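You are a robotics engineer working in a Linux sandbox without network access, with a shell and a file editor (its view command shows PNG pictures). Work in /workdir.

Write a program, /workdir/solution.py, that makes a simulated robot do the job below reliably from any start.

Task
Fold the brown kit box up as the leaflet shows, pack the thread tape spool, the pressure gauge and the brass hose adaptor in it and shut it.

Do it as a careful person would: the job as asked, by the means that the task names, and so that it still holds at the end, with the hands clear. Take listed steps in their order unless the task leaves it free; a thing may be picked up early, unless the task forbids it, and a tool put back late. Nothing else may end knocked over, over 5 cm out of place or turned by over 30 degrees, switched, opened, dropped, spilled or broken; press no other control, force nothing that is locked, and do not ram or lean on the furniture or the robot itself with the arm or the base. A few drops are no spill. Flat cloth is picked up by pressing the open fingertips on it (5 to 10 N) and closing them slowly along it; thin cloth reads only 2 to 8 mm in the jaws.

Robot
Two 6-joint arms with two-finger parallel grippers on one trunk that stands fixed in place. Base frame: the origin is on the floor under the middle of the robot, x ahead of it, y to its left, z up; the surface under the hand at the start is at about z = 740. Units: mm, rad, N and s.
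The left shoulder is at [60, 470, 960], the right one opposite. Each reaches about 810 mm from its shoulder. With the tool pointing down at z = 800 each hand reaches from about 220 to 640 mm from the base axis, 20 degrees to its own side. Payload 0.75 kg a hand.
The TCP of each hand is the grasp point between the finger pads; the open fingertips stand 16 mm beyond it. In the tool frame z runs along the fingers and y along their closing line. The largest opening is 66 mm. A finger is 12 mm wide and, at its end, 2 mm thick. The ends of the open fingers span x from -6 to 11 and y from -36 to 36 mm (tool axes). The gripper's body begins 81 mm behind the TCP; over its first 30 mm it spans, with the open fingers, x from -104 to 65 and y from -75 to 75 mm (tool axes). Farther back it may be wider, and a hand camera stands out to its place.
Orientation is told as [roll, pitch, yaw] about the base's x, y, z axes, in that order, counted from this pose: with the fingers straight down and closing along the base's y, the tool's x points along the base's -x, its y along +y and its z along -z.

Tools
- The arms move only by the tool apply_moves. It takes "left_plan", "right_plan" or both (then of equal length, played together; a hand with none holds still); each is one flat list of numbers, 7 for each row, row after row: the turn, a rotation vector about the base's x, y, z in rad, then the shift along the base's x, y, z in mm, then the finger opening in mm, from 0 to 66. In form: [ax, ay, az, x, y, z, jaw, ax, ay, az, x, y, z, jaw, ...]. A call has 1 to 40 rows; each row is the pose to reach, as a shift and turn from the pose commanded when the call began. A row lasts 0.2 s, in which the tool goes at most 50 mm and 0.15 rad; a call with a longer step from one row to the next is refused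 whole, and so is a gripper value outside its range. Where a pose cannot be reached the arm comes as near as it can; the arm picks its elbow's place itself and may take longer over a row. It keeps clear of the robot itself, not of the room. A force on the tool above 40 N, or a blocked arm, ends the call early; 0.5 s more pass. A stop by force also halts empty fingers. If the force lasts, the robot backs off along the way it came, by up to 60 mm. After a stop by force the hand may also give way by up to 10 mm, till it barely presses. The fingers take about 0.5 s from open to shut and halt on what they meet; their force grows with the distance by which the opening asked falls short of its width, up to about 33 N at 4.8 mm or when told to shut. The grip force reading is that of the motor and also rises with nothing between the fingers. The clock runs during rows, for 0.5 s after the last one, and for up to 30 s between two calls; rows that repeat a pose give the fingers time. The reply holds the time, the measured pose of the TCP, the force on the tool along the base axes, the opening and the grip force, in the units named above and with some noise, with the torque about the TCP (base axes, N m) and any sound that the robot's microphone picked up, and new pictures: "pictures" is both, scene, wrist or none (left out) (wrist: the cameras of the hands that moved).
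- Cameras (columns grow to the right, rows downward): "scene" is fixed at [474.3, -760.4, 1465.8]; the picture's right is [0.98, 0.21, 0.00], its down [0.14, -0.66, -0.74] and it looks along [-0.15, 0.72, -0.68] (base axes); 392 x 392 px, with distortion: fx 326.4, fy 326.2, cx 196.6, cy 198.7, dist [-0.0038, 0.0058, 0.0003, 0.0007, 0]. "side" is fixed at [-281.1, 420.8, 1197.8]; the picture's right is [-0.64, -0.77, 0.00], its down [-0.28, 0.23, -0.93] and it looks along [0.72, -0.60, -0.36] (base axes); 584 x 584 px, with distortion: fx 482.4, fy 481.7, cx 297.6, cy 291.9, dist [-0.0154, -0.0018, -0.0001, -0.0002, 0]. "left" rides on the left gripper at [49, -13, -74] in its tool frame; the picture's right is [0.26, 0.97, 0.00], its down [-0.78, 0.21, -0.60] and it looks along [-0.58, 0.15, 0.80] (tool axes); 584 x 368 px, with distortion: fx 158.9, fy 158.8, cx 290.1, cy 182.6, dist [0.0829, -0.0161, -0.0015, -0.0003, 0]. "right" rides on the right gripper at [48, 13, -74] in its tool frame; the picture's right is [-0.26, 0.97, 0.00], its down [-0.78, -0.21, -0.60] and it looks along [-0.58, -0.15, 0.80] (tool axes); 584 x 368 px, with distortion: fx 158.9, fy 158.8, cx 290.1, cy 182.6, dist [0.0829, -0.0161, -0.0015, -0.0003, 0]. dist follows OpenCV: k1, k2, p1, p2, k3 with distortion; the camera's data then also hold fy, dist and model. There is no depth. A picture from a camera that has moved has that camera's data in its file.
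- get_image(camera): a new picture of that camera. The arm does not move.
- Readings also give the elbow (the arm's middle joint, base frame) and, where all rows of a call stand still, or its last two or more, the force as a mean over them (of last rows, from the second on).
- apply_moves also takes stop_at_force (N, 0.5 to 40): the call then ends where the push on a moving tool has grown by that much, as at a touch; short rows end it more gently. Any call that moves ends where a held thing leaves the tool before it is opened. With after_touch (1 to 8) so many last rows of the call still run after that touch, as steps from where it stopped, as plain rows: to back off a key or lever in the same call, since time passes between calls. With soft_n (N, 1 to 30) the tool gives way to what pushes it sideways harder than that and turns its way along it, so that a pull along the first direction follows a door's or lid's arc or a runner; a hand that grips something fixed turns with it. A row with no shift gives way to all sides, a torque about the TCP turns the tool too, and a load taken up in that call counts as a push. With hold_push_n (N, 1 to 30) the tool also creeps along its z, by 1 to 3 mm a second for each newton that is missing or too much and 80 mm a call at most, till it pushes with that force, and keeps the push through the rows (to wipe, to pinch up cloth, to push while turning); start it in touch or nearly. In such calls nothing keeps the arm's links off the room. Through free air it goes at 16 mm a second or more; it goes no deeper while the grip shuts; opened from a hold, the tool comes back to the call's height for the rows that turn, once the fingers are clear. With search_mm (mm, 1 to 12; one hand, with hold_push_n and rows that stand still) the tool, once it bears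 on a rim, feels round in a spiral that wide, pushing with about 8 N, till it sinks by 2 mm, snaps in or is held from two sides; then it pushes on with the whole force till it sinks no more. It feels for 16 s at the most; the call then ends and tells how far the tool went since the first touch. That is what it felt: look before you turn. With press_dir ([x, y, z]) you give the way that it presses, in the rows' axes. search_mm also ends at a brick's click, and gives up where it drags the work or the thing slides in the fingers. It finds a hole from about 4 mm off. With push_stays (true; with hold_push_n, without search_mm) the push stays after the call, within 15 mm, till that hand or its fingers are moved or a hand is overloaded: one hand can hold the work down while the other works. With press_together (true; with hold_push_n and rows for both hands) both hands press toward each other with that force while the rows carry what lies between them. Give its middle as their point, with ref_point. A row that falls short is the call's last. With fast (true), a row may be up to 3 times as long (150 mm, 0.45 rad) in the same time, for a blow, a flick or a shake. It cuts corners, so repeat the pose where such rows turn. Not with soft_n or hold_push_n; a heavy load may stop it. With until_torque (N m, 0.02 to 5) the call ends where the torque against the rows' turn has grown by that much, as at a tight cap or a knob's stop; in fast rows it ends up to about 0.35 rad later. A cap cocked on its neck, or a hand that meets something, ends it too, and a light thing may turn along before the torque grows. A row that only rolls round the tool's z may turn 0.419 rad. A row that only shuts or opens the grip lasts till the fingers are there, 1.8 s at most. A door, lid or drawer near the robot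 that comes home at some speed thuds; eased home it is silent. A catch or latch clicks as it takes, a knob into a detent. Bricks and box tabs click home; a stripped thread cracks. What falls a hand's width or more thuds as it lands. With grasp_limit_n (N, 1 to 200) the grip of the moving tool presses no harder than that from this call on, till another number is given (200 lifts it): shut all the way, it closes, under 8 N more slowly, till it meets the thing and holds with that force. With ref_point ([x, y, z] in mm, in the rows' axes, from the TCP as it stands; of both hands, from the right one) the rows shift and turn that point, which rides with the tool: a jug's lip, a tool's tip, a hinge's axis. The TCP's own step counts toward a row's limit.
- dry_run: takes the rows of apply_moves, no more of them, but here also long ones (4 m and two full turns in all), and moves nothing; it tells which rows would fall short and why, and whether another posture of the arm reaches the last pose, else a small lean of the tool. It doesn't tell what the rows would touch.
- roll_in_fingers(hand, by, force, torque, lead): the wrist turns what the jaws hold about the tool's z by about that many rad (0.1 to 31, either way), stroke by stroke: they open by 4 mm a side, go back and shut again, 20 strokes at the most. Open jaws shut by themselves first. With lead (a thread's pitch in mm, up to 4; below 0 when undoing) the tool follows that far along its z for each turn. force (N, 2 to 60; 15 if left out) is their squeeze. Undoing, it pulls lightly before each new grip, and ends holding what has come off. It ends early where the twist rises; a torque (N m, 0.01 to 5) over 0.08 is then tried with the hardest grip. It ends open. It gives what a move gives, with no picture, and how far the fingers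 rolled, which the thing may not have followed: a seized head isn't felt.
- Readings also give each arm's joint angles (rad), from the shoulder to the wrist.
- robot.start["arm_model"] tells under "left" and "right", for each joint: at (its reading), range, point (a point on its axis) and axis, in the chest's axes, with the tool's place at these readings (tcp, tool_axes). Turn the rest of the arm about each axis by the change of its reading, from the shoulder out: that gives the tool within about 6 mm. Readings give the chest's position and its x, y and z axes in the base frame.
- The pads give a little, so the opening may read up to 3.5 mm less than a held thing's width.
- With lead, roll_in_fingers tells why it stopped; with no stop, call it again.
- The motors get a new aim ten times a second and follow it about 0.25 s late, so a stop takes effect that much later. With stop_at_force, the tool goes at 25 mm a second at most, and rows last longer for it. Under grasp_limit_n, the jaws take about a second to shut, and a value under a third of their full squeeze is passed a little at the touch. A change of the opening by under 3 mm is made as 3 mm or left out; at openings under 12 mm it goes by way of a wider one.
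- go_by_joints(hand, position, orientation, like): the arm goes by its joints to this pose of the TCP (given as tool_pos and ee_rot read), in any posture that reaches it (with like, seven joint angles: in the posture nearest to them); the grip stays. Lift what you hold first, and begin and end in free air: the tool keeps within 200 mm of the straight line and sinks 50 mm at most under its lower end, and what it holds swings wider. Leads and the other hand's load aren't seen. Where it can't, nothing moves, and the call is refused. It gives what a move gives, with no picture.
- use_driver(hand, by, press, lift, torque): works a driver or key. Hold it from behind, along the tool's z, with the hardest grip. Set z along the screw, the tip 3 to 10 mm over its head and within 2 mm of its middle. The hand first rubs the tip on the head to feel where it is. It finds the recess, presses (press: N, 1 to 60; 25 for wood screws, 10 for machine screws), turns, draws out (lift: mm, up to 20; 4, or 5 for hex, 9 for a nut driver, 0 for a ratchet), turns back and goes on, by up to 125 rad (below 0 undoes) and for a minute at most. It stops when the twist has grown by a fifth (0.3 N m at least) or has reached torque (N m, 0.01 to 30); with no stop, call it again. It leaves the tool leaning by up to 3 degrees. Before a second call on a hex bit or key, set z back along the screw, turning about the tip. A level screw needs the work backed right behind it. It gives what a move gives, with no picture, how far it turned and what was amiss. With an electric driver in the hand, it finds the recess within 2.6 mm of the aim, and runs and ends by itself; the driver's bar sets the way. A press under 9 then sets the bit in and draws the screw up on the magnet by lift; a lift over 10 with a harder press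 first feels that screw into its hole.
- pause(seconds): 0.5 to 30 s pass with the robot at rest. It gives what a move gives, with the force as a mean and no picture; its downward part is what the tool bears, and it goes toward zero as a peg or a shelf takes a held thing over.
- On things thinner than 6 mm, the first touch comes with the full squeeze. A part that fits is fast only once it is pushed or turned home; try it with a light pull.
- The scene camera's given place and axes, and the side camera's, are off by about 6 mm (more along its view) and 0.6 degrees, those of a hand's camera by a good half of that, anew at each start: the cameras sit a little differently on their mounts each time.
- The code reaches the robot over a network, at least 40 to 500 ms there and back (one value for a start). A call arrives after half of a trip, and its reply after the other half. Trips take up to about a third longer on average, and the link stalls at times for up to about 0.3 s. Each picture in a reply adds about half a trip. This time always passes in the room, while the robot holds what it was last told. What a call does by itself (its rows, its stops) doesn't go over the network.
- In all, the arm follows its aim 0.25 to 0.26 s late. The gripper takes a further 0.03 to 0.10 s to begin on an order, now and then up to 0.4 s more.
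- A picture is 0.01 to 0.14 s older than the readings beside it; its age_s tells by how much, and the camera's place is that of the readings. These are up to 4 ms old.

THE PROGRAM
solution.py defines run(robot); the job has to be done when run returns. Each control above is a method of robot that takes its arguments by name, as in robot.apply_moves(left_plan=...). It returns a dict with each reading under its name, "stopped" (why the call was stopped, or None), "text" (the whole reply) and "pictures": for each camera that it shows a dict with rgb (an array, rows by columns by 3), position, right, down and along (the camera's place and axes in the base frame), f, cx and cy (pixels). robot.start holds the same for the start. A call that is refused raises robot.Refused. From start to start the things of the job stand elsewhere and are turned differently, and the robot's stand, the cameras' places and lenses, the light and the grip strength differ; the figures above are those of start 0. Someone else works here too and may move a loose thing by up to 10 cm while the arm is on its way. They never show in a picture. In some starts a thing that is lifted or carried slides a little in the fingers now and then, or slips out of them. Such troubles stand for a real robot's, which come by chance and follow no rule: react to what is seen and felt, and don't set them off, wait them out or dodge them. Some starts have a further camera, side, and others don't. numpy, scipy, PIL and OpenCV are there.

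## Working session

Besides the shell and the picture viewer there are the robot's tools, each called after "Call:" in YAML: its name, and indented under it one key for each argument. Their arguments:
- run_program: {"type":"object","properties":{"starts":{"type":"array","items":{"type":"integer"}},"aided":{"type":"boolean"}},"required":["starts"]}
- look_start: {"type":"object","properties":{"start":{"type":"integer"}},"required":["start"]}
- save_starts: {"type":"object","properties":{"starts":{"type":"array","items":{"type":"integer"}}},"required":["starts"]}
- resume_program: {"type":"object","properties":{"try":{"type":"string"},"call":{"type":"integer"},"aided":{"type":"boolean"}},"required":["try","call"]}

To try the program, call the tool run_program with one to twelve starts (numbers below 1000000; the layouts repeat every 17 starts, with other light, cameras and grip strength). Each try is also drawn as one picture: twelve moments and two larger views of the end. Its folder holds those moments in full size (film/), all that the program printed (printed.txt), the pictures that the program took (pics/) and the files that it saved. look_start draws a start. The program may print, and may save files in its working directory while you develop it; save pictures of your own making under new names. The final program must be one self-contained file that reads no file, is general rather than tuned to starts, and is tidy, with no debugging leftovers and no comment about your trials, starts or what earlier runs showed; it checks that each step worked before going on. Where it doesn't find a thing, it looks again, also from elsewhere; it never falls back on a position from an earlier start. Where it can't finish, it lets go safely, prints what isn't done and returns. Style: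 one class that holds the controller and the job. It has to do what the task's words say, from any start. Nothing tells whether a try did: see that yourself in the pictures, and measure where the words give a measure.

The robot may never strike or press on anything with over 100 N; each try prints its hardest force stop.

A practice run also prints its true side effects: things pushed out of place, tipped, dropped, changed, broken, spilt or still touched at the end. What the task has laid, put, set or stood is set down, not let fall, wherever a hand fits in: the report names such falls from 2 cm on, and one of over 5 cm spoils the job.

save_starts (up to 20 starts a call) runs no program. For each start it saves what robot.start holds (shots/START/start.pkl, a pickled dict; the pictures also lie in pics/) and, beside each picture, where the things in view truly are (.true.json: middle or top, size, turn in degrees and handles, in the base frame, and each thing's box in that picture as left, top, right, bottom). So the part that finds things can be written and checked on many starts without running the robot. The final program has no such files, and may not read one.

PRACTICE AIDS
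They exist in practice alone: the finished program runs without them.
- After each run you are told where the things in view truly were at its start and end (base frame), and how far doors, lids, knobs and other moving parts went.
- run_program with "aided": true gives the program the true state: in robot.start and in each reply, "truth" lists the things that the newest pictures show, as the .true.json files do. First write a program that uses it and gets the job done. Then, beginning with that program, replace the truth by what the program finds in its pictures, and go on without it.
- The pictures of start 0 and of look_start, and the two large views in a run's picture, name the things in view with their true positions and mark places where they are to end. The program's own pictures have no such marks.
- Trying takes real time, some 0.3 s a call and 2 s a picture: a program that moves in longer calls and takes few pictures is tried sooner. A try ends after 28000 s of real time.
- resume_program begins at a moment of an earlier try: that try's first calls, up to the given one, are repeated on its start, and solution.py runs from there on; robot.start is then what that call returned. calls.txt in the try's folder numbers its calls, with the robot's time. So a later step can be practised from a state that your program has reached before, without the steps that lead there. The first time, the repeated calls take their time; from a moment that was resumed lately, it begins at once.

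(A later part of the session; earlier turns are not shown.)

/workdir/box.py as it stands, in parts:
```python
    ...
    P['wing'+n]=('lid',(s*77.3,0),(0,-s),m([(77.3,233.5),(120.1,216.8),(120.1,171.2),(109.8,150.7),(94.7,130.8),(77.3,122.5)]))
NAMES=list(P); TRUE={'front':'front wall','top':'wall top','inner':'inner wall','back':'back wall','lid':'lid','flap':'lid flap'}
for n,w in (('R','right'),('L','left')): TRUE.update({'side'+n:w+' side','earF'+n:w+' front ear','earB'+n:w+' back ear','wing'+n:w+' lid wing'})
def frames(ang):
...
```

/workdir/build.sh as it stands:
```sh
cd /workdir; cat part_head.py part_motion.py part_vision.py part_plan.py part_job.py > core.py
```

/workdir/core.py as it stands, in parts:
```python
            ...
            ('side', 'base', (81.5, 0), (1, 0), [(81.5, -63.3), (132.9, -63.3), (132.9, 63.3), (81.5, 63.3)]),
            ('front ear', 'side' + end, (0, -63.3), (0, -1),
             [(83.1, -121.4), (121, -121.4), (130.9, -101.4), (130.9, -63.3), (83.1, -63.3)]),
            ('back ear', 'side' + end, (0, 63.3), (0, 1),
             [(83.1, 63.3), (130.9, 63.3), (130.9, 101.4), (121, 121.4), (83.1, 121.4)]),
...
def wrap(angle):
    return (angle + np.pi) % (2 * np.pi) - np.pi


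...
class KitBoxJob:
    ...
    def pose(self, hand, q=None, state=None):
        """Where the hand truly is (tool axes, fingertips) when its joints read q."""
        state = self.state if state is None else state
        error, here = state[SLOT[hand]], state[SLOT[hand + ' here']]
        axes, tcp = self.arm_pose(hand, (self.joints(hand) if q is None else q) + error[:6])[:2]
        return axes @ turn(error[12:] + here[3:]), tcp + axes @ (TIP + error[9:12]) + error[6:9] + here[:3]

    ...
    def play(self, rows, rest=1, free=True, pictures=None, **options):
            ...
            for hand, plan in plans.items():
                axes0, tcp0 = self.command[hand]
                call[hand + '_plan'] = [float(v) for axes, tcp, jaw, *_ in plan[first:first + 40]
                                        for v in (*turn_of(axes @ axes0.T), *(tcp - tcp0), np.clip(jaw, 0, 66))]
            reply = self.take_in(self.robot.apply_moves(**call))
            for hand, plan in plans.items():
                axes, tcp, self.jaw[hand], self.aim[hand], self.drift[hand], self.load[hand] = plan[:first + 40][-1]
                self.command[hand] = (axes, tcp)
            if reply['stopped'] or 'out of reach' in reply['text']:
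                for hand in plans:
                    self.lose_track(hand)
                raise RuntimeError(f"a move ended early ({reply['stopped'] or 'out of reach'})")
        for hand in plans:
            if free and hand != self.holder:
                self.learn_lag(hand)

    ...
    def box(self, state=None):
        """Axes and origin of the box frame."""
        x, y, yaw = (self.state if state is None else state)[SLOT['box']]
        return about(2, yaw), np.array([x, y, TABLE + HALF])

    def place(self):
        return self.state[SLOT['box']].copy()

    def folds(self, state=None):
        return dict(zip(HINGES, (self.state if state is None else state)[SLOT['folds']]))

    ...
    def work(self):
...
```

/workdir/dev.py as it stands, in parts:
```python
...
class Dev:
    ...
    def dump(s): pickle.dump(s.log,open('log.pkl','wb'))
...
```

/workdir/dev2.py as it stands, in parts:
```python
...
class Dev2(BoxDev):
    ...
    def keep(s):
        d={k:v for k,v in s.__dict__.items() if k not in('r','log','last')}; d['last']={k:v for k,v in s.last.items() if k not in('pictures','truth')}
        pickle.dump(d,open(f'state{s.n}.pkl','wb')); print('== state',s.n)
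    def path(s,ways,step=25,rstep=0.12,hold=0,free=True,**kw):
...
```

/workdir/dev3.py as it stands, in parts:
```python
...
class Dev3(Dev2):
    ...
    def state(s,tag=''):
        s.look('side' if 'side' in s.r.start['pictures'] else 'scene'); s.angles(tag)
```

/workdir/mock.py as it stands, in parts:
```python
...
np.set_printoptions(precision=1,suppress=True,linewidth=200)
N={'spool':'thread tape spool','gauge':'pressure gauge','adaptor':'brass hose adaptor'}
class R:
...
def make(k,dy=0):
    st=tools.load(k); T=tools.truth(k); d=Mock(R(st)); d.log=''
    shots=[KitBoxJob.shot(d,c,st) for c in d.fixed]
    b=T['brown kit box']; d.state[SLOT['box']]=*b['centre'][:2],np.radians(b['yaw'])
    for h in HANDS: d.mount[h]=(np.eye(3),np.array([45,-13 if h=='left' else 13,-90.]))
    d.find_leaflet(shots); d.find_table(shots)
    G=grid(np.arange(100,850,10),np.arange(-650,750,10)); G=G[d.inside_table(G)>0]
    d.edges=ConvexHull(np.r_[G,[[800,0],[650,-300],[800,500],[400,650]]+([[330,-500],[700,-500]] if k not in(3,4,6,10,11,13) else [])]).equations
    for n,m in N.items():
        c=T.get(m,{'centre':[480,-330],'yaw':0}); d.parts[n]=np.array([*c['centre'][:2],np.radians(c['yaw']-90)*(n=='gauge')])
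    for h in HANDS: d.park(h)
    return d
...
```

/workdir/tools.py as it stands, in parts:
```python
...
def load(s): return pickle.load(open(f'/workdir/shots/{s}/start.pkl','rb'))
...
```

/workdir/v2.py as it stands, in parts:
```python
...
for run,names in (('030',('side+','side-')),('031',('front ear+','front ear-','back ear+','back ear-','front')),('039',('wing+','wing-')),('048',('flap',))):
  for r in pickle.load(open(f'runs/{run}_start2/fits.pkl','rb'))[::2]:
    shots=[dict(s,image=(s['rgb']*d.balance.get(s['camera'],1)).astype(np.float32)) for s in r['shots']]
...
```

```bash
cd /workdir; sed -n 421,813p part_job.py
```

```text
        way = self.spot(name, fold.edge, {name: 0})[1]
        end = self.pad_end(axes, way)
        self.approach(hand, axes, self.spot(name, fold.edge)[0] + way * 12 + 30 * Z - end, PUSH_JAW)
        for _ in range(3):
            if self.folds()[name] > 9:
                break
            stops = self.lift_stops(name, fold.edge, end, 13, fold.crease)
            self.move(hand, [(None, stops[0][1] + 7 * Z)])
            self.move(hand, stops, 4, free=False)
            slipped = (self.pose(hand)[1] - stops[-1][1]) @ way < -7
            self.probe(hand, 'lifted')
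            self.move(hand, [(None, stops[-1][1] + way * 8 + 8 * Z, None, np.zeros(3)), (None, stops[0][1] + way * 4 + 40 * Z)],
                      10, pictures='wrist')
            self.loosen(3, .02)
            self.expect(name, 0 if slipped else 19, 6)
            shots = [self.shot(hand, self.reading)]
            self.fit(shots)
            self.measure(shots, name, np.arange(0, 36, 4.0))
            self.probe(hand, 'rest', False)
        if self.folds()[name] <= 9:
            self.let_go(self.holder)
            return False
        harder = self.pressed[name] = self.pressed.get(name, -1) + 1
        stops = self.push_stops(name, fold.further, axes, end, self.folds()[name], fold.most + 3 * harder, fold.crease, fold.pry + harder)
        self.move(hand, [(None, stops[0][1] + way * 15)], 10)
        self.move(hand, stops, 7, free=False, rest=2)
        self.probe(hand, 'pressed')
        if fold.dwell:
            self.wait(fold.dwell)
        stops, back = [], np.linspace(fold.most - 20, fold.most * .45, 4)
        for angle, (point, _, face) in zip(back, self.arc(name, np.array(fold.further) - np.array(PANELS[name][2]) * 13, back)):
            heel = self.heel(name, angle)
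            stops.append((heel @ axes, point - face * 6 - heel @ end, None, np.zeros(3)))
        self.expect(name, fold.rest, 6)
        self.move(hand, stops + [(None, stops[-1][1] + 40 * Z)], 12)
        for ear in HINGES:
            if PANELS[ear][0] == name and self.folds()[ear] < 30:
                self.expect(ear, -24, 8)
        return self.inspect(name, np.arange(0, 130, 5.0)) > fold.least

    def ear_poses(self, name, angles):
        """How the tool may pinch an ear from above as that turns through some angles: axes, fingertips, dislike."""
        side, sign = PANELS[name][0], int(name[-1] + '1')
        options = [(lean, flip) for lean in (-16, -8, 0, 8, 16) for flip in (1, -1)]
        grasps = np.array([about(2, np.radians(lean)) @ np.c_[Y * flip * -sign, Z * flip, -sign * X] for lean, flip in options])
        folds = [{name: a, side: 88} for a in angles]
        return (np.array([self.frames(f)[name][0] for f in folds]) @ grasps[:, None],
                np.array([self.spot(name, (sign * 118.5, PANELS[name][2][1] * 101.3), f)[0] for f in folds]),
                np.array([(lean / 20) ** 2 for lean, _ in options]))

    def turning(self, name):
        axes, tips, dislike = self.ear_poses(name, np.r_[self.folds()[name], np.linspace(self.folds()[name], 148, 6)])
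        return track(axes, tips + np.eye(7)[0, :, None] * Z * 45, 20, dislike)

    def fold_ear(self, name):
        """Pinch an ear and turn it about its crease, far enough that it stays across the box."""
        hand, index, axes = self.hold_for(self.turning(name), EAR_SPOTS, 12)
        self.approach(hand, axes, self.ear_poses(name, [self.folds()[name]])[1][0] + 45 * Z, 40)
        axes, tips, _ = self.ear_poses(name, np.linspace(self.folds()[name], 148, 15))
        self.move(hand, [(axes[index, 0], tips[0])], 12)
        self.move(hand, [(None, None, 12), (None, None, 0), (), ()] + list(zip(axes[index], tips)), 10, free=False, rest=2)
        self.probe(hand, 'turned')
        self.wait(5)
        axes, tips, _ = self.ear_poses(name, [130, 110, 95, 86])
        self.expect(name, 87, 6)
        self.move(hand, list(zip(axes[index], tips)) + [(None, None, 30), (), (), (None, tips[-1] + 45 * Z)], 12)
        return self.inspect(name, np.arange(-45, 130, 5.0)) > 72

    def fold_front(self):
        """Raise the front wall, roll the inner wall over the ears and press its tabs home."""
        leans = (33, 33, 33, 12, 45, 0)
        tilts = np.array([turn(self.box()[0][:, 0] * np.radians(lean - 33)) for lean in leans])
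        axes, ends, dislike = self.pad_stances(-self.box()[0][:, 1], (33,))
        tips = np.array([self.at(*p) for p in ((0, -182, 0), (0, -182, 50), (0, -66, 88), (0, -36, 30), (0, -95, 22), (0, -80, 20))])
        hand, _, axes = self.hold_for(track(tilts @ axes[:, None], tips - apply(tilts, ends[:, None]), PUSH_JAW, dislike), FRONT_SPOTS, 18)
        end = self.pad_end(axes, -self.box()[0][:, 1])
        if self.folds()['front'] < 35:
            self.approach(hand, axes, self.at(0, -182, 55) - end, PUSH_JAW)
            if not any(self.folds()['front'] > 7 or self.lift_front(hand, end) for _ in range(3)):
                self.let_go(self.holder)
                return False
            self.bend_front(hand, axes, end)
        else:
            self.approach(hand, axes, self.at(0, -135, 85) - end, PUSH_JAW)
        clicked = self.roll_front(hand, axes)
        for name, angle in (('front', 89), ('top', 80), ('inner', 99)) if clicked else (('front', 52), ('top', 55), ('inner', 30)):
            self.expect(name, angle, 3 if clicked else 8)
        return self.inspect('front', np.arange(0, 110, 5.0), ('top',)) > 80 and clicked

    def lift_front(self, hand, end):
        """Raise the front wall, with the inner wall on it, until it stays clear of the table."""
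        way = -self.box()[0][:, 1]
        outside = self.at(0, -178, -HALF) - end
        stops = [(None, outside, None, -4 * Z), (None, outside - way * 6, None, -3 * Z), (None, None, None, -10 * way - 3 * Z), ()]
        for angle in range(4, 41, 4):
            point, out, face = self.spot('inner', (0, -171.9), {'front': angle, 'top': 0, 'inner': 0})
            stops.append((None, point - face * HALF - end, None, face * 2 - out * np.interp(angle, (8, 30), (10, 5))))
        self.move(hand, [(None, outside + 7 * Z)])
        self.move(hand, stops, 5, free=False)
        self.probe(hand, 'lifted')
        self.move(hand, [(None, stops[-1][1] + way * 12, None, np.zeros(3)), (None, self.at(0, -186, 50) - end)], 10, pictures='wrist')
        self.loosen(3, .02)
        self.expect('front', 13, 5)
        shots = [self.shot(hand, self.reading)]
        self.fit(shots)
        self.measure(shots, 'front', np.arange(0, 31, 3.0), ('top', 'inner'))
        self.probe(hand, 'rest', False)
        return self.folds()['front'] > 7

    def bend_front(self, hand, axes, end):
        """Swing the front wall up against the ears and bend the inner wall over them."""
        def chain(front, rest):
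            return {'front': front, 'top': rest * .6, 'inner': rest * .4}

        stops = []
        for angle in np.linspace(self.folds()['front'], 90, 10):
            point, out, face = self.spot('inner', (0, -171.9), chain(angle, 14 * bool(stops)))
            under = axes[:, 2] if axes[:, 2] @ face < 0 else -out
            tip = point - face * HALF + under * np.clip(point[2] - TABLE - 5, 0, 17)
            stops.append((None, tip - end, None, (face * 2.6 - out * np.interp(angle, (30, 70), (2, 0))) * bool(stops)))
        self.move(hand, [(None, self.at(0, -186, 10) - end)], 10)
        self.move(hand, stops, 7, free=False)
        self.probe(hand, 'front up')
        stops = []
        for total in range(20, 141, 15):
            point, out, face = self.spot('inner', (0, -155), chain(91, total))
            tilt = turn(self.box()[0][:, 0] * np.radians(np.interp(total, (65, 140), (0, -21))))
            stops.append((tilt @ axes, point - face * HALF - tilt @ end, None, face * 6.5 + out * np.interp(total, (80, 140), (0, 3))))
        self.move(hand, stops, 5, free=False, rest=2)
        self.probe(hand, '140')
        stops = []
        for front, total in ((90, 115), (88, 90), (75, 70), (55, 60), (35, 55)):
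            point, out, face = self.spot('inner', (0, -155), chain(front, total))
            stops.append((axes, point - face * 6 - end, None, np.zeros(3)))
        for name, angle in (('front', 51), ('top', 52), ('inner', 22)):
            self.expect(name, angle, 6)
        self.move(hand, stops, 10, pictures='wrist')
        self.loosen(3, .02)
        self.fit([self.shot(hand, self.reading)])
        self.probe(hand, 'bent', False)

    def roll_front(self, hand, axes):
        """Press the front wall up with one finger, roll the inner wall in with the other and pinch it; gives whether it clicked."""
        along, way = self.box()[0][:, 0], -self.box()[0][:, 1]
        axes = turn(along * np.radians(45 - 33)) @ axes
        end = self.pad_end(axes, way, 66)
        stops = [(axes, self.at(0, -135, 50) - end, 66)]
        for angle in np.linspace(43, 91, 7):
            point, _, face = self.spot('front', (0, -104.6), {'front': angle})
            stops.append((axes, point - face * HALF - end, None, face * np.interp(angle, (40, 90), (0, 6))))
        self.move(hand, stops, 7, free=False)
        self.probe(hand, 'front up')
        stops = []
        for angle, height in ((65, 36), (90, 34), (105, 32), (120, 30), (135, 27), (150, 24)):
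            point, _, face = self.spot('inner', (0, -156), {'front': 90, 'top': angle / 2, 'inner': angle / 2})
            inner, outer = point - face * HALF, self.at(0, -68, height)
            lean = np.arctan2((inner - outer)[2], (outer - inner) @ way)
            stops.append((turn(along * (lean - np.radians(45))) @ axes, (inner + outer) / 2,
                          np.linalg.norm(inner - outer), -5 * way - Z * np.interp(angle, (65, 120, 180), (0, 5, 2))))
        self.move(hand, stops, 4, free=False)
        self.probe(hand, 'rolled')
        upright = turn(along * np.radians(-43)) @ axes
        for _ in range(2):
            self.move(hand, [(upright, self.at(0, -49, 20), 42, np.zeros(3))], 5, free=False, rest=2)
            self.probe(hand, 'low')
            self.heard = ''
            self.move(hand, [(None, self.at(0, y, z), jaw, -5 * Z) for y, z, jaw in ((-52, 14, 30), (-58, 10, 18), (-63, 9, 0))], 2, free=False)
            self.wait(3)
            self.probe(hand, 'pinched')
            for limit in (16, 11, 7):
                if 'click' not in self.heard:
                    self.move(hand, [(None, self.pose(hand)[1] - 3 * Z, None, -20 * Z)], free=False, rest=5, grasp_limit_n=limit)
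            self.probe(hand, 'pushed')
            self.move(hand, [(None, self.pose(hand)[1], 34, np.zeros(3)), (), ()],
                      free=False, grasp_limit_n=200)
            if 'click' in self.heard:
                break
        self.move(hand, [(None, self.at(0, -64, 25), 44), (None, self.at(0, -68, 100))], 12)
        return 'click' in self.heard

    # ---- the lid --------------------------------------------------------------------------

    def cradle(self, axes, back, lid, jaw):
        """Where the fingertips go to have one on the lid and the other behind the back wall."""
        point, out, face = self.spot('lid', (0, 162.7), {'back': back, 'lid': lid})
        return point - face * (HALF + .5) - axes[:, 1] * np.sign(axes[:, 1] @ out) * (jaw / 2 + 1)

    def shut_lid(self):
        """Swing the back wall and the lid up, tuck the flap in behind the inner wall and press the lid home."""
        options = [(aside, roll) for aside in range(-24, 25, 8) for roll in (0, 180)]
        dislike = np.array([(aside / 18) ** 2 for aside, _ in options])
        tracks = [track(self.box()[0] @ np.array([leaning(toward, lean, roll) @ about(1, np.radians(aside)) for aside, roll in options]),
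                        [self.at(0, y, z) for y, z in tips], jaw, dislike)
                  for toward, lean, jaw, tips in ((-90, 42, 30, ((280, 5), (90, 150), (48, 55), (46, 32))),
                                                  (90, 50, 8, ((-66, 53), (-108, 125), (-27, 59))))]
        hand, rear, fore, index, other = self.team_up(*tracks)
        front, axes = OTHER[hand], rear.axes[index, 0]
        if self.folds()['back'] < 40:
            self.approach(front, fore.axes[other, 0], self.at(0, -80, 90), 8)
            self.move(front, [(None, self.at(0, -68, 62))])
            self.holder = front
            self.move(front, [(None, self.at(0, -65.5, 51)), (None, None, None, -14 * Z)], 4, free=False)
            self.raise_lid(hand, axes)
            self.holder = None
            self.move(front, [(None, self.at(0, -68, 55), None, np.zeros(3)), (None, self.at(0, -105, 65), 0)], 12, rest=0)
        else:
            self.approach(hand, axes, self.at(0, 135, 130), 0)
            self.bring_lid(hand, axes, self.folds()['back'] + self.folds()['lid'] - 15)
            self.approach(front, fore.axes[other, 0], self.at(0, -115, 125), 0)
        self.tuck_flap(hand, front, axes)
        for name, angle in (('back', 88), ('lid', 92), ('flap', 86)):
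            self.expect(name, angle, 3)
        if self.inspect('lid', np.arange(20, 105, 5.0), sight=unit(self.box()[0] @ [-.7, .3, -1])) > 84:
            return True
        self.expect('flap', 58, 6)
        return False

    @staticmethod
    def lid_chain(total):
        """How the creases of back wall and lid share a turn."""
        lid = max(total - 90, min(total * .28, 12))
        return {'back': total - lid, 'lid': lid}

    def raise_lid(self, hand, axes):
        """Lift the lid from under its flap until it stays clear of the table, get under it and swing it up."""
        self.approach(hand, axes, self.at(0, 290, 45), 0)
        for _ in range(3):
            if self.folds()['back'] > 7:
                break
            self.move(hand, [(None, self.at(0, 285, 20)), (None, self.at(0, 275, 4))])
            stops = []
            for total in (0, 0, 2, 5, *range(10, 61, 5)):
                point, out, face = self.spot('lid', (0, 246), self.lid_chain(total))
                stops.append((None, point + face * 2.5, None, (face * 1.6 * min(1, total / 5) - 4 * out) * bool(stops)))
            self.move(hand, stops, 9, free=False)
            self.probe(hand, 'lifted')
            self.move(hand, [(None, self.spot('lid', (0, 250), self.lid_chain(40))[0], None, np.zeros(3)),
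                             (None, self.spot('lid', (0, 275), self.lid_chain(20))[0]), (None, self.at(0, 300, 80))], 16, pictures='wrist')
            self.loosen(3, .02)
            self.expect('back', 16, 6)
            self.expect('lid', 1, 2)
            shots = [self.shot(hand, self.reading)]
            self.measure(shots, 'back', np.arange(0, 31, 3.0), ('lid', 'flap', 'wing+', 'wing-'))
            self.probe(hand, 'rest', False)
        if self.folds()['back'] <= 7:
            raise RuntimeError('the lid did not come up')
        self.move(hand, [(None, self.at(0, 295, 30)), (None, self.at(0, 262, 10))], 16)
        self.bring_lid(hand, axes, 10)

    def bring_lid(self, hand, axes, first):
        """Push the lid from behind, from a total turn on, until the open fingers cradle it half shut."""
        stops = []
        for total in range(int(min(first, 100)), 111, 10):
            face = self.spot('lid', (0, 228), self.lid_chain(total))[2]
            y = np.interp(total, (10, 40, 80, 110), (234, 224, 215, 175))
            stops.append((axes, self.behind('lid', (0, y), self.lid_chain(total), self.finger_skin(axes)), None,
                          face * 280 / (y - 117.7 + 51 * (total < 95))))
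        self.move(hand, stops, 12, free=False)
        self.probe(hand, 'up')
        self.move(hand, [(axes, self.cradle(axes, 90, lid, jaw), jaw, self.spot('lid', (0, 0), {'back': 90, 'lid': lid})[2] * force)
                         for lid, jaw, force in ((28, 20, 5), (38, 45, 6), (48, 57, 6), (58, 57, 6))]
                  + [(None, None, None, -6 * Z)], 10, free=False)
        for name, angle in (('back', 90), ('lid', 59), ('flap', 57)):
            self.expect(name, angle, 3)
        self.probe(hand, 'cradle')

    def tuck_flap(self, hand, front, axes):
        """With one hand on the lid, bend the flap in with the other and lower both until it is behind the inner wall."""
        def on_flap(back, lid, flap, off):
            point, _, face = self.spot('flap', (0, 267.6), {'back': back, 'lid': lid, 'flap': flap})
            return point - face * (HALF + 1 + off), face

        self.move(front, [(None, self.at(0, -110, 125))], 12, pictures='wrist')
        self.loosen(2, .01)
        self.fit([self.shot(front, self.reading)])
        self.probe(front, 'over flap', False)
        way, tool = self.box()[0][:, 1], self.pose(front, self.aim[front])[0]
        start = [self.folds()[name] for name in ('back', 'lid', 'flap')]
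        self.move(front, [(None, on_flap(*start, 14)[0])], 12)
        rows = {hand: [], front: []}
        course = np.array([(*start, 0, 5), (88, 61, 80, 4, 5), (88, 65, 108, 9, 5), (88, 78, 104, 9, 8)])
        for back, lid, flap, push, press in np.concatenate([np.linspace(a, b, 7)[1:] for a, b in zip(course, course[1:])]):
            tip, face = on_flap(back, lid, flap, 0)
            rows[front].append((self.joints_for(front, tool, tip), 0, face * push))
            rows[hand].append((self.joints_for(hand, axes, self.cradle(axes, back, lid, 57)), 57, -press * Z - .6 * push * (face @ way) * way))
        self.play(rows, free=False, rest=2)
        self.probe(front, 'in')
        tip = self.pose(front)[1]
        self.play({front: self.rows_along(front, [(None, tip - way * 5, None, np.zeros(3)), (None, tip - way * 50 + Z * 12)], 5),
                   hand: [(self.aim[hand], 57, -8 * Z)]}, free=False)
        self.probe(front, 'out')
        self.move(hand, [(axes, self.cradle(axes, 89, 84, 57), 57, -11 * Z)], 4, free=False, pictures='wrist')
        self.probe(hand, '84')
        self.move(front, [(None, self.at(0, -80, 90)), (None, self.at(0, -45, 85))], 12)
        self.move(front, [(None, self.at(0, -42, 66), None, -2 * Z), (None, self.at(0, -42, 53), None, -4 * Z)], 3, free=False, rest=2)
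        self.probe(front, 'home')
        self.move(hand, [(None, None, None, np.zeros(3)), (None, self.at(0, 75, 110))], 10, free=False)
        self.move(front, [(None, None, None, np.zeros(3)), (None, self.at(0, -60, 115))], 10)
        self.loosen(6, .04)

    # ---- the job --------------------------------------------------------------------------

    def survey(self):
        """Find the leaflet, the blank, the table's edges and the parts, and calibrate the arms on the blank."""
        self.calibrate_mounts()
        shots = [self.shot(camera, self.robot.start) for camera in self.fixed]
        self.find_leaflet(shots)
        for hand in HANDS:
            self.park(hand)
        shots += [self.shot(camera) for camera in self.fixed]
        place, agreement = self.find_box(shots, [420, 100, 0], (180, 340, np.pi), (20, 20, np.pi / 24))
        for spot in ((400, 150), (400, -150)):
            if agreement < .4:
                shots.append(self.look_at(placed(ring(150, 0), (*spot, 0)), [], (380, 450)))
                place, agreement = self.find_box(shots, [420, 100, 0], (180, 340, np.pi), (20, 20, np.pi / 24))
        if agreement < .4:
            raise RuntimeError('the blank is not to be seen')
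        self.believe(place)
        self.fit(shots[-len(self.fixed):])
        self.find_leaflet(shots)
        known = []
        for hand in HANDS:
            for _ in range(3):
                shots.append(self.look_at(self.footprint(self.place()), known, (230, 330, 450), hands=[hand]))
                self.fit(shots[-1:], (30, 18, 10, 5, 2.5, 2))
                self.note('tour', hand, self.evidence(shots[-1:]), self.place())
            self.park(hand)
        self.find_table(shots)
        for name in PARTS:
            self.seek_part(name)

    def recover(self):
        """Back both hands off, leaving what they hold, and find the box and the parts again."""
        self.holder = None
        for hand in HANDS:
            axes, tip = self.pose(hand)
            if tip[2] < TABLE + 120:
                jaw = min(66, max(self.jaw[hand], self.reading[hand + '_opening'] + 12))
                self.move(hand, [(axes, tip, jaw, np.zeros(3)), (), (), (None, tip - axes[:, 2] * 30), (None, tip - axes[:, 2] * 30 + 55 * Z)],
                          10, free=False, grasp_limit_n=200)
        for hand in HANDS:
            self.park(hand)
        shots = [self.shot(camera) for camera in self.fixed]
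        place, agreement = self.find_box(shots, self.place(), (130, 130, .65), (14, 14, .08))
        if agreement > .3:
            self.believe(place)
            self.fit(shots)
        self.watch_box([self.look_at(self.footprint(self.place()), [], (290, 380))])
        for name in PARTS:
            if name not in self.packed:
                self.seek_part(name)

    def repeat(self, what, step, *details):
        """Do a step until it has worked, setting things straight after any trouble."""
        if what in self.done: return  # dev
        trouble = False
        for _ in range(6):
            try:
                if trouble:
                    self.recover()
                trouble = False
                if step(*details):
                    self.done.append(what)
                    self.note('DONE', what)
                    self.keep(what)
                    return
                self.note('AGAIN', what)
            except (RuntimeError, self.robot.Refused) as error:
                print(f'While trying to {what}: {error}.')
                trouble = True
        raise RuntimeError(f'could not {what}')

    def in_turn(self, names, ways, spots, step):
        """Fold some panels, each time the one that is easiest to get at."""
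        names = list(names)
        names = [name for name in names if f'fold the {name}' not in self.done]  # dev
        while names:
            name = min(names, key=lambda n: self.plan_team(ways(n), self.holding(spots(n)))[0])
            self.repeat(f'fold the {name}', step, name)
            names.remove(name)

    def work(self):
        self.repeat('find the things', lambda: self.survey() or True)
        self.in_turn(('side-', 'side+'), self.pushing, lambda name: OVERFOLDS[name].spots, self.overfold)
        self.in_turn([name for name in HINGES if 'ear' in name], self.turning, lambda name: EAR_SPOTS, self.fold_ear)
        self.repeat('lock the front wall', self.fold_front)
        self.in_turn(('wing-', 'wing+'), self.pushing, lambda name: OVERFOLDS[name].spots, self.overfold)
        self.repeat('fold the flap', self.overfold, 'flap')
        for name in PARTS:
            self.repeat(f'pack the {name}', self.pack, name)
        self.repeat('shut the lid', self.shut_lid)
        for hand in HANDS:
            self.park(hand)
```

```bash
cd /workdir; cat > devc.py <<'EOF'
import os
os.environ.setdefault('OMP_NUM_THREADS','1')
import sys, pickle, time, traceback
from core import *
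np.set_printoptions(precision=1,suppress=True,linewidth=220)
TRUE={'front':'front wall','top':'wall top','inner':'inner wall','back':'back wall','lid':'lid','flap':'lid flap'}
for e,w in (('+','right'),('-','left')): TRUE.update({'side'+e:w+' side','front ear'+e:w+' front ear','back ear'+e:w+' back ear','wing'+e:w+' lid wing'})
N={'spool':'thread tape spool','gauge':'pressure gauge','adaptor':'brass hose adaptor'}
def brief(x):
    if isinstance(x,(float,np.floating)): return f'{x:.1f}'
    if isinstance(x,np.ndarray): return '('+' '.join(brief(float(v)) for v in x.ravel())+')'
    if isinstance(x,(tuple,list)): return '['+' '.join(map(brief,x))+']'
    if isinstance(x,dict): return '{'+' '.join(f'{k}:{brief(v)}' for k,v in x.items())+'}'
    return str(x)
def deg(p): return np.r_[p[:2],np.degrees(p[2])]
class Tap:
    def __init__(s,robot): s.r=robot; s.n=0; s.log=[]; s.true={}; s.fresh=set(); s.start=robot.start; s.Refused=robot.Refused; s.take(robot.start)
    def take(s,o):
        if o.get('truth'): s.fresh=set()
        for t in o.get('truth') or []: n=t['name'].replace('brown kit box ',''); s.true[n]=t; s.fresh.add(n)
        for l in o.get('text','').split('\n'):
            if s.n and any(w in l for w in ('sound','click','hear','out of reach','thud')): print(f'   [{s.n}] !',l[:200])
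        if o.get('stopped'): print(f'   [{s.n}] stopped',o['stopped'])
    def __getattr__(s,name):
        def f(**k):
            o=getattr(s.r,name)(**k); s.n+=1; s.take(o); return o
        return f
class Dev(KitBoxJob):
    probing=False; until=None
    def __init__(s,robot,state=None):
        sys.stdout=open('out.txt','w',buffering=1); tap=Tap(robot); s.fits=[]
        if state:
            s.__dict__.update(pickle.load(open(state,'rb'))); tap.n=s.n0; tap.true={**s.true0,**tap.true}; s.robot=tap; s.reading.update(robot.start); s.fits=[]
        else: super().__init__(tap)
    def keep(s,tag=''):
        d={k:v for k,v in s.__dict__.items() if k not in('robot','fits','until','probing')}; d['reading']={k:v for k,v in s.reading.items() if k not in('pictures','truth')}
        d['n0']=s.robot.n; d['true0']=s.robot.true; pickle.dump(d,open(f'state{s.robot.n}.pkl','wb')); print('== state',s.robot.n,tag,'t',s.reading['time_s'],'cpu',round(time.process_time()))
        if s.until and s.until(s): raise KeyboardInterrupt
    def note(s,*a): print(f'[{s.robot.n}]',*map(brief,a))
    def true_folds(s): return {k:s.robot.true[n]['now'] for k,n in TRUE.items() if n in s.robot.true}
    def true_part(s,name):
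        t=s.robot.true.get(N[name]); return t and np.array([*t['centre'][:2],np.radians(t['yaw']-90)])
    def true_box(s):
        b=s.robot.true.get('brown kit box'); return b and np.array([*b['centre'][:2],np.radians(b['yaw'])])
    def shot(s,camera,reply=None):
        p=super().shot(camera,reply); p['n']=s.robot.n; return p
    def record(s,kind,shots,**k):
        rec=dict(kind=kind,n=s.robot.n,shots=[{k:v for k,v in x.items() if k!='image'} for x in shots],state=s.state.copy(),doubt=s.doubt.copy(),looked=dict(s.looked_from),folds=s.true_folds(),fresh=set(s.robot.fresh),true={k:v for k,v in s.robot.true.items() if 'now' not in v},mount=s.mount,balance=dict(s.balance),**k)
        s.fits.append(rec); return rec
    def fit(s,shots,*a,**k):
        rec=s.record('fit',shots); n=super().fit(shots,*a,**k); rec['after']=s.state.copy(); return n
    def spot_part(s,name,shots,middle,span):
        s.record('part',shots,args=(name,middle,span),edges=s.edges); return super().spot_part(name,shots,middle,span)
    def measure(s,shots,*a):
        s.record('measure',shots,args=a); return super().measure(shots,*a)
    def probe(s,h,tag,look=True):
        if look and s.probing: s.record('probe',[s.shot(h)],tag=tag)
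        B,t=s.box(); tb=s.true_box(); own=s.folds(); tf=s.true_folds(); shown=getattr(s,'shown',{})
        f={k:(v,own[k]) for k,v in tf.items() if abs(v-shown.get(k,0))>2 or (not look and abs(v-own[k])>7)}; s.shown={**shown,**{k:v[0] for k,v in f.items()}}
        s.note(tag,h[0],'tip',(s.pose(h)[1]-t)@B,'miss',(s.pose(h)[1]-s.pose(h,s.aim[h])[1])@B,'F',np.array(s.reading[h+'_force'])@B,'jaw',s.reading[h+'_opening'],'box',deg(s.place()),'' if tb is None else deg(np.r_[(s.place()-tb)[:2],wrap((s.place()-tb)[2])]),f)
    def end(s):
        pickle.dump(s.fits,open('fits.pkl','wb')); sys.stdout.flush()
def session(robot,f=lambda d:d.work(),state=None,cls=Dev,**k):
    d=cls(robot,state); d.__dict__.update(k)
    try: f(d)
    except KeyboardInterrupt: pass
    except Exception: traceback.print_exc(file=sys.stdout)
    finally: d.end()
EOF
cat > solution.py <<'EOF'
import sys; sys.path.insert(0,'/workdir')
from devc import *
def run(robot): session(robot,until=lambda d:len(d.done)>=3)
EOF
sh build.sh; (OMP_NUM_THREADS=1 nohup python3 mock.py "range(17)" > mock.txt 2>&1 &) ; echo ok
```

```text
ok
```

Call:
run_program:
  starts: [2,9,3,0]
  aided: true

```text
start 2: the program ran to its end; ended at 151 s after 45 calls; force stops 0; side effects: none; picture: runs/051_start2/film.png
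truly, at the start (base frame, mm): brown kit box middle [425.0, 62.0, 741.0], turned 22.0 degrees; thread tape spool middle [266.0, -309.0, 749.0], turned 54.0 degrees; brown kit box inside top [425.0, 64.0, 743.0], turned 22.0 degrees; pressure gauge middle [513.0, -219.0, 750.0], turned -68.0 degrees; brass hose adaptor middle [422.0, -228.0, 751.0], turned -55.0 degrees; brown kit box left back ear middle [291.0, 106.0, 741.0], turned to 0.0 degrees (shut 90.0, open 0.0); brown kit box left side middle [326.0, 21.0, 741.0], turned to -0.0 degrees (shut 90.0, open 0.0); brown kit box left lid wing middle [267.0, 194.0, 741.0], turned to 0.0 degrees (shut 90.0, open 0.0); brown kit box back wall middle [390.0, 148.0, 741.0], turned to -0.0 degrees (shut 90.0, open 0.0); brown kit box left front ear middle [362.0, -64.0, 741.0], turned to -0.0 degrees (shut 90.0, open 0.0); brown kit box lid middle [357.0, 228.0, 741.0], turned to -0.0 degrees (shut 90.0, open 0.0); brown kit box front wall middle [460.0, -23.0, 741.0], turned to -0.0 degrees (shut 90.0, open 0.0); brown kit box inner wall middle [482.0, -76.0, 741.0], turned to -0.0 degrees (shut 90.0, open 0.0); brown kit box wall top middle [471.0, -50.0, 741.0], turned to -0.0 degrees (shut 90.0, open 0.0); brown kit box lid flap middle [326.0, 304.0, 741.0], turned to 0.0 degrees (shut 90.0, open 0.0); brown kit box right back ear middle [489.0, 188.0, 741.0], turned to 0.0 degrees (shut 90.0, open 0.0)
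truly, at the end (base frame, mm): brown kit box middle [424.0, 61.0, 741.0], turned 22.0 degrees; thread tape spool middle [266.0, -309.0, 749.0], turned 54.0 degrees; brown kit box inside top [424.0, 62.0, 743.0], turned 22.0 degrees; pressure gauge middle [513.0, -219.0, 750.0], turned -68.0 degrees; brass hose adaptor middle [422.0, -228.0, 751.0], turned -55.0 degrees; brown kit box left side middle [348.0, 29.0, 767.0], turned to 87.0 degrees (shut 90.0, open 0.0); brown kit box left front ear middle [376.0, -58.0, 767.0], turned to -13.4 degrees (shut 90.0, open 0.0); brown kit box left back ear middle [307.0, 111.0, 767.0], turned to -13.4 degrees (shut 90.0, open 0.0); brown kit box front wall middle [459.0, -25.0, 742.0], turned to 0.0 degrees (shut 90.0, open 0.0); brown kit box back wall middle [389.0, 146.0, 741.0], turned to 0.0 degrees (shut 90.0, open 0.0); brown kit box wall top middle [470.0, -52.0, 742.0], turned to -0.0 degrees (shut 90.0, open 0.0); brown kit box right side middle [498.0, 91.0, 767.0], turned to 94.9 degrees (shut 90.0, open 0.0); brown kit box inner wall middle [481.0, -78.0, 742.0], turned to -0.0 degrees (shut 90.0, open 0.0); brown kit box right back ear middle [484.0, 176.0, 769.0], turned to -42.9 degrees (shut 90.0, open 0.0); brown kit box right front ear middle [548.0, 20.0, 769.0], turned to -42.9 degrees (shut 90.0, open 0.0); brown kit box left lid wing middle [266.0, 193.0, 742.0], turned to 0.0 degrees (shut 90.0, open 0.0)
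truly, parts that move: brown kit box left back ear turns from 90 (shut) to 0 (open) degrees: 0 at the start, -28.2 to 0.2 on the way, -13.4 at the end; brown kit box left side turns from 90 (shut) to 0 (open) degrees: -0 at the start, -0 to 146.9 on the way, 87 at the end; brown kit box left lid wing turns from 90 (shut) to 0 (open) degrees: 0 at the start, 0 to 0 on the way, 0 at the end; brown kit box back wall turns from 90 (shut) to 0 (open) degrees: -0 at the start, -0 to 0.2 on the way, 0 at the end; brown kit box left front ear turns from 90 (shut) to 0 (open) degrees: -0 at the start, -28.3 to -0 on the way, -13.4 at the end; brown kit box lid turns from 90 (shut) to 0 (open) degrees: -0 at the start, -0.1 to -0 on the way, 0 at the end; brown kit box front wall turns from 90 (shut) to 0 (open) degrees: -0 at the start, -0 to -0 on the way, 0 at the end; brown kit box inner wall turns from 90 (shut) to 0 (open) degrees: -0 at the start, -0 to -0 on the way, -0 at the end

start 9: the program ran to its end; ended at 79 s after 32 calls; force stops 0; side effects: none; picture: runs/051_start9/film.png
truly, at the start (base frame, mm): brown kit box middle [432.0, 16.0, 741.0], turned -5.0 degrees; thread tape spool middle [454.0, -380.0, 749.0], turned 156.0 degrees; brown kit box inside top [432.0, 17.0, 743.0], turned -5.0 degrees; pressure gauge middle [481.0, -247.0, 750.0], turned -133.0 degrees; brass hose adaptor middle [342.0, -387.0, 751.0], turned -171.0 degrees; brown kit box left side middle [325.0, 26.0, 741.0], turned to -0.0 degrees (shut 90.0, open 0.0); brown kit box left front ear middle [317.0, -66.0, 741.0], turned to -0.0 degrees (shut 90.0, open 0.0); brown kit box left back ear middle [334.0, 117.0, 741.0], turned to 0.0 degrees (shut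 90.0, open 0.0); brown kit box front wall middle [423.0, -76.0, 741.0], turned to -0.0 degrees (shut 90.0, open 0.0); brown kit box inner wall middle [418.0, -133.0, 741.0], turned to -0.0 degrees (shut 90.0, open 0.0); brown kit box back wall middle [441.0, 108.0, 741.0], turned to -0.0 degrees (shut 90.0, open 0.0); brown kit box wall top middle [421.0, -105.0, 741.0], turned to -0.0 degrees (shut 90.0, open 0.0); brown kit box left lid wing middle [354.0, 206.0, 741.0], turned to 0.0 degrees (shut 90.0, open 0.0); brown kit box lid middle [449.0, 194.0, 741.0], turned to -0.0 degrees (shut 90.0, open 0.0); brown kit box right side middle [539.0, 6.0, 741.0], turned to -0.0 degrees (shut 90.0, open 0.0); brown kit box right front ear middle [530.0, -86.0, 741.0], turned to -0.0 degrees (shut 90.0, open 0.0)
truly, at the end (base frame, mm): brown kit box middle [454.0, 19.0, 742.0], turned -1.0 degrees; thread tape spool middle [454.0, -380.0, 749.0], turned 156.0 degrees; brown kit box inside top [454.0, 20.0, 743.0], turned -1.0 degrees; pressure gauge middle [481.0, -247.0, 750.0], turned -133.0 degrees; brass hose adaptor middle [342.0, -387.0, 751.0], turned -171.0 degrees; brown kit box left side middle [347.0, 21.0, 742.0], turned to 0.1 degrees (shut 90.0, open 0.0); brown kit box back wall middle [456.0, 111.0, 742.0], turned to 0.0 degrees (shut 90.0, open 0.0); brown kit box left back ear middle [349.0, 113.0, 742.0], turned to 0.3 degrees (shut 90.0, open 0.0); brown kit box front wall middle [452.0, -74.0, 742.0], turned to 0.1 degrees (shut 90.0, open 0.0); brown kit box right back ear middle [563.0, 108.0, 742.0], turned to 0.4 degrees (shut 90.0, open 0.0); brown kit box right side middle [562.0, 16.0, 742.0], turned to 0.4 degrees (shut 90.0, open 0.0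); brown kit box left front ear middle [345.0, -72.0, 742.0], turned to 0.2 degrees (shut 90.0, open 0.0); brown kit box wall top middle [452.0, -103.0, 742.0], turned to -0.1 degrees (shut 90.0, open 0.0); brown kit box lid middle [458.0, 198.0, 742.0], turned to -0.0 degrees (shut 90.0, open 0.0); brown kit box inner wall middle [451.0, -131.0, 742.0], turned to -0.1 degrees (shut 90.0, open 0.0); brown kit box right lid wing middle [554.0, 199.0, 742.0], turned to 0.0 degrees (shut 90.0, open 0.0)
truly, parts that move: brown kit box left side turns from 90 (shut) to 0 (open) degrees: -0 at the start, -0 to 0.8 on the way, 0.1 at the end; brown kit box left front ear turns from 90 (shut) to 0 (open) degrees: -0 at the start, -0 to 0.2 on the way, 0.2 at the end; brown kit box left back ear turns from 90 (shut) to 0 (open) degrees: 0 at the start, 0 to 0.3 on the way, 0.3 at the end; brown kit box front wall turns from 90 (shut) to 0 (open) degrees: -0 at the start, -0 to 0.1 on the way, 0.1 at the end; brown kit box inner wall turns from 90 (shut) to 0 (open) degrees: -0 at the start, -0.1 to -0 on the way, -0.1 at the end; brown kit box back wall turns from 90 (shut) to 0 (open) degrees: -0 at the start, -0 to 0.1 on the way, 0 at the end; brown kit box wall top turns from 90 (shut) to 0 (open) degrees: -0 at the start, -0.1 to -0 on the way, -0.1 at the end; brown kit box left lid wing turns from 90 (shut) to 0 (open) degrees: 0 at the start, 0 to 0 on the way, 0 at the end

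start 3: the program ran to its end; ended at 537 s after 248 calls; force stops 0; side effects: none; picture: runs/051_start3/film.png
truly, at the start (base frame, mm): brown kit box middle [322.0, 303.0, 741.0], turned 63.0 degrees; thread tape spool middle [540.0, 185.0, 749.0], turned -106.0 degrees; brown kit box inside top [320.0, 304.0, 743.0], turned 63.0 degrees; pressure gauge middle [512.0, -57.0, 750.0], turned 97.0 degrees; brass hose adaptor middle [324.0, -6.0, 751.0], turned -124.0 degrees; brown kit box right side middle [370.0, 398.0, 741.0], turned to -0.0 degrees (shut 90.0, open 0.0); brown kit box front wall middle [404.0, 261.0, 741.0], turned to -0.0 degrees (shut 90.0, open 0.0); brown kit box back wall middle [239.0, 344.0, 741.0], turned to -0.0 degrees (shut 90.0, open 0.0); brown kit box right front ear middle [452.0, 357.0, 741.0], turned to -0.0 degrees (shut 90.0, open 0.0); brown kit box right back ear middle [288.0, 440.0, 741.0], turned to 0.0 degrees (shut 90.0, open 0.0); brown kit box left front ear middle [356.0, 166.0, 741.0], turned to -0.0 degrees (shut 90.0, open 0.0); brown kit box wall top middle [430.0, 248.0, 741.0], turned to -0.0 degrees (shut 90.0, open 0.0); brown kit box left side middle [273.0, 207.0, 741.0], turned to -0.0 degrees (shut 90.0, open 0.0); brown kit box inner wall middle [455.0, 235.0, 741.0], turned to -0.0 degrees (shut 90.0, open 0.0); brown kit box left back ear middle [191.0, 248.0, 741.0], turned to 0.0 degrees (shut 90.0, open 0.0); leaflet middle [557.0, 517.0, 873.0], turned -39.0 degrees
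truly, at the end (base frame, mm): brown kit box middle [413.0, 121.0, 741.0], turned 58.0 degrees; thread tape spool middle [441.0, -161.0, 749.0], turned -156.0 degrees; brown kit box inside top [411.0, 122.0, 743.0], turned 58.0 degrees; pressure gauge middle [595.0, -257.0, 750.0], turned 76.0 degrees; brass hose adaptor middle [499.0, -203.0, 751.0], turned -174.0 degrees; brown kit box left front ear middle [434.0, -19.0, 742.0], turned to 0.1 degrees (shut 90.0, open 0.0); brown kit box left side middle [356.0, 31.0, 742.0], turned to 0.2 degrees (shut 90.0, open 0.0); brown kit box front wall middle [491.0, 72.0, 742.0], turned to 0.0 degrees (shut 90.0, open 0.0); brown kit box wall top middle [515.0, 57.0, 742.0], turned to 0.0 degrees (shut 90.0, open 0.0); brown kit box inner wall middle [539.0, 42.0, 742.0], turned to 0.0 degrees (shut 90.0, open 0.0); brown kit box left back ear middle [278.0, 80.0, 742.0], turned to 0.2 degrees (shut 90.0, open 0.0); brown kit box back wall middle [335.0, 170.0, 741.0], turned to 0.0 degrees (shut 90.0, open 0.0); brown kit box right front ear middle [548.0, 163.0, 742.0], turned to 0.1 degrees (shut 90.0, open 0.0); brown kit box right side middle [470.0, 212.0, 742.0], turned to 0.2 degrees (shut 90.0, open 0.0); brown kit box left lid wing middle [207.0, 137.0, 742.0], turned to 0.0 degrees (shut 90.0, open 0.0); brown kit box lid middle [261.0, 217.0, 741.0], turned to -0.0 degrees (shut 90.0, open 0.0)
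truly, parts that move: brown kit box right side turns from 90 (shut) to 0 (open) degrees: -0 at the start, -0 to 0.2 on the way, 0.2 at the end; brown kit box front wall turns from 90 (shut) to 0 (open) degrees: -0 at the start, -0 to -0 on the way, 0 at the end; brown kit box back wall turns from 90 (shut) to 0 (open) degrees: -0 at the start, -0 to 0.2 on the way, 0 at the end; brown kit box right front ear turns from 90 (shut) to 0 (open) degrees: -0 at the start, -0 to 0.1 on the way, 0.1 at the end; brown kit box right back ear turns from 90 (shut) to 0 (open) degrees: 0 at the start, 0 to 0.2 on the way, 0.2 at the end; brown kit box left front ear turns from 90 (shut) to 0 (open) degrees: -0 at the start, -0 to 0.1 on the way, 0.1 at the end; brown kit box wall top turns from 90 (shut) to 0 (open) degrees: -0 at the start, -0 to -0 on the way, 0 at the end; brown kit box left side turns from 90 (shut) to 0 (open) degrees: -0 at the start, -0 to 0.2 on the way, 0.2 at the end

start 0: the program ran to its end; ended at 171 s after 50 calls; force stops 0; side effects: none; picture: runs/051_start0/film.png
truly, at the start (base frame, mm): brown kit box middle [438.0, 68.0, 741.0], turned 159.0 degrees; thread tape spool middle [402.0, -331.0, 749.0], turned -169.0 degrees; brown kit box inside top [437.0, 67.0, 743.0], turned 159.0 degrees; pressure gauge middle [629.0, -266.0, 750.0], turned -35.0 degrees; brass hose adaptor middle [312.0, -283.0, 751.0], turned 146.0 degrees; brown kit box right back ear middle [305.0, 20.0, 741.0], turned to 0.0 degrees (shut 90.0, open 0.0); brown kit box right side middle [337.0, 106.0, 741.0], turned to -0.0 degrees (shut 90.0, open 0.0); brown kit box right lid wing middle [284.0, -69.0, 741.0], turned to 0.0 degrees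 (shut 90.0, open 0.0); brown kit box back wall middle [405.0, -18.0, 741.0], turned to -0.0 degrees (shut 90.0, open 0.0); brown kit box lid middle [375.0, -100.0, 741.0], turned to -0.0 degrees (shut 90.0, open 0.0); brown kit box right front ear middle [370.0, 192.0, 741.0], turned to -0.0 degrees (shut 90.0, open 0.0); brown kit box front wall middle [470.0, 155.0, 741.0], turned to -0.0 degrees (shut 90.0, open 0.0); brown kit box lid flap middle [346.0, -177.0, 741.0], turned to 0.0 degrees (shut 90.0, open 0.0); brown kit box left back ear middle [506.0, -55.0, 741.0], turned to 0.0 degrees (shut 90.0, open 0.0); brown kit box wall top middle [480.0, 182.0, 741.0], turned to -0.0 degrees (shut 90.0, open 0.0); brown kit box left lid wing middle [464.0, -136.0, 741.0], turned to 0.0 degrees (shut 90.0, open 0.0)
truly, at the end (base frame, mm): brown kit box middle [400.0, 60.0, 741.0], turned -155.0 degrees; thread tape spool middle [402.0, -331.0, 749.0], turned -169.0 degrees; brown kit box inside top [400.0, 59.0, 743.0], turned -155.0 degrees; pressure gauge middle [629.0, -266.0, 750.0], turned -35.0 degrees; brass hose adaptor middle [312.0, -283.0, 751.0], turned 146.0 degrees; brown kit box left side middle [472.0, 93.0, 767.0], turned to 94.5 degrees (shut 90.0, open 0.0); brown kit box left front ear middle [454.0, 179.0, 768.0], turned to -41.3 degrees (shut 90.0, open 0.0); brown kit box left back ear middle [524.0, 24.0, 768.0], turned to -41.2 degrees (shut 90.0, open 0.0); brown kit box front wall middle [361.0, 144.0, 742.0], turned to 0.0 degrees (shut 90.0, open 0.0); brown kit box wall top middle [349.0, 170.0, 742.0], turned to -0.0 degrees (shut 90.0, open 0.0); brown kit box right side middle [326.0, 26.0, 767.0], turned to 90.8 degrees (shut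 90.0, open 0.0); brown kit box back wall middle [438.0, -24.0, 741.0], turned to 0.0 degrees (shut 90.0, open 0.0); brown kit box right back ear middle [350.0, -60.0, 767.0], turned to -28.3 degrees (shut 90.0, open 0.0); brown kit box inner wall middle [337.0, 196.0, 742.0], turned to -0.0 degrees (shut 90.0, open 0.0); brown kit box right front ear middle [276.0, 101.0, 767.0], turned to -28.3 degrees (shut 90.0, open 0.0); brown kit box left lid wing middle [563.0, -65.0, 742.0], turned to 0.2 degrees (shut 90.0, open 0.0)
truly, parts that move: brown kit box right back ear turns from 90 (shut) to 0 (open) degrees: 0 at the start, -54.1 to 0.1 on the way, -28.3 at the end; brown kit box right side turns from 90 (shut) to 0 (open) degrees: -0 at the start, -0 to 153.4 on the way, 90.8 at the end; brown kit box right lid wing turns from 90 (shut) to 0 (open) degrees: 0 at the start, 0 to 0 on the way, 0 at the end; brown kit box back wall turns from 90 (shut) to 0 (open) degrees: -0 at the start, -0.1 to 0.2 on the way, 0 at the end; brown kit box lid turns from 90 (shut) to 0 (open) degrees: -0 at the start, -0.1 to 0.1 on the way, 0 at the end; brown kit box right front ear turns from 90 (shut) to 0 (open) degrees: -0 at the start, -54.1 to -0 on the way, -28.3 at the end; brown kit box front wall turns from 90 (shut) to 0 (open) degrees: -0 at the start, -0 to 0.1 on the way, 0 at the end; brown kit box lid flap turns from 90 (shut) to 0 (open) degrees: 0 at the start, 0 to 0 on the way, -0 at the end
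```

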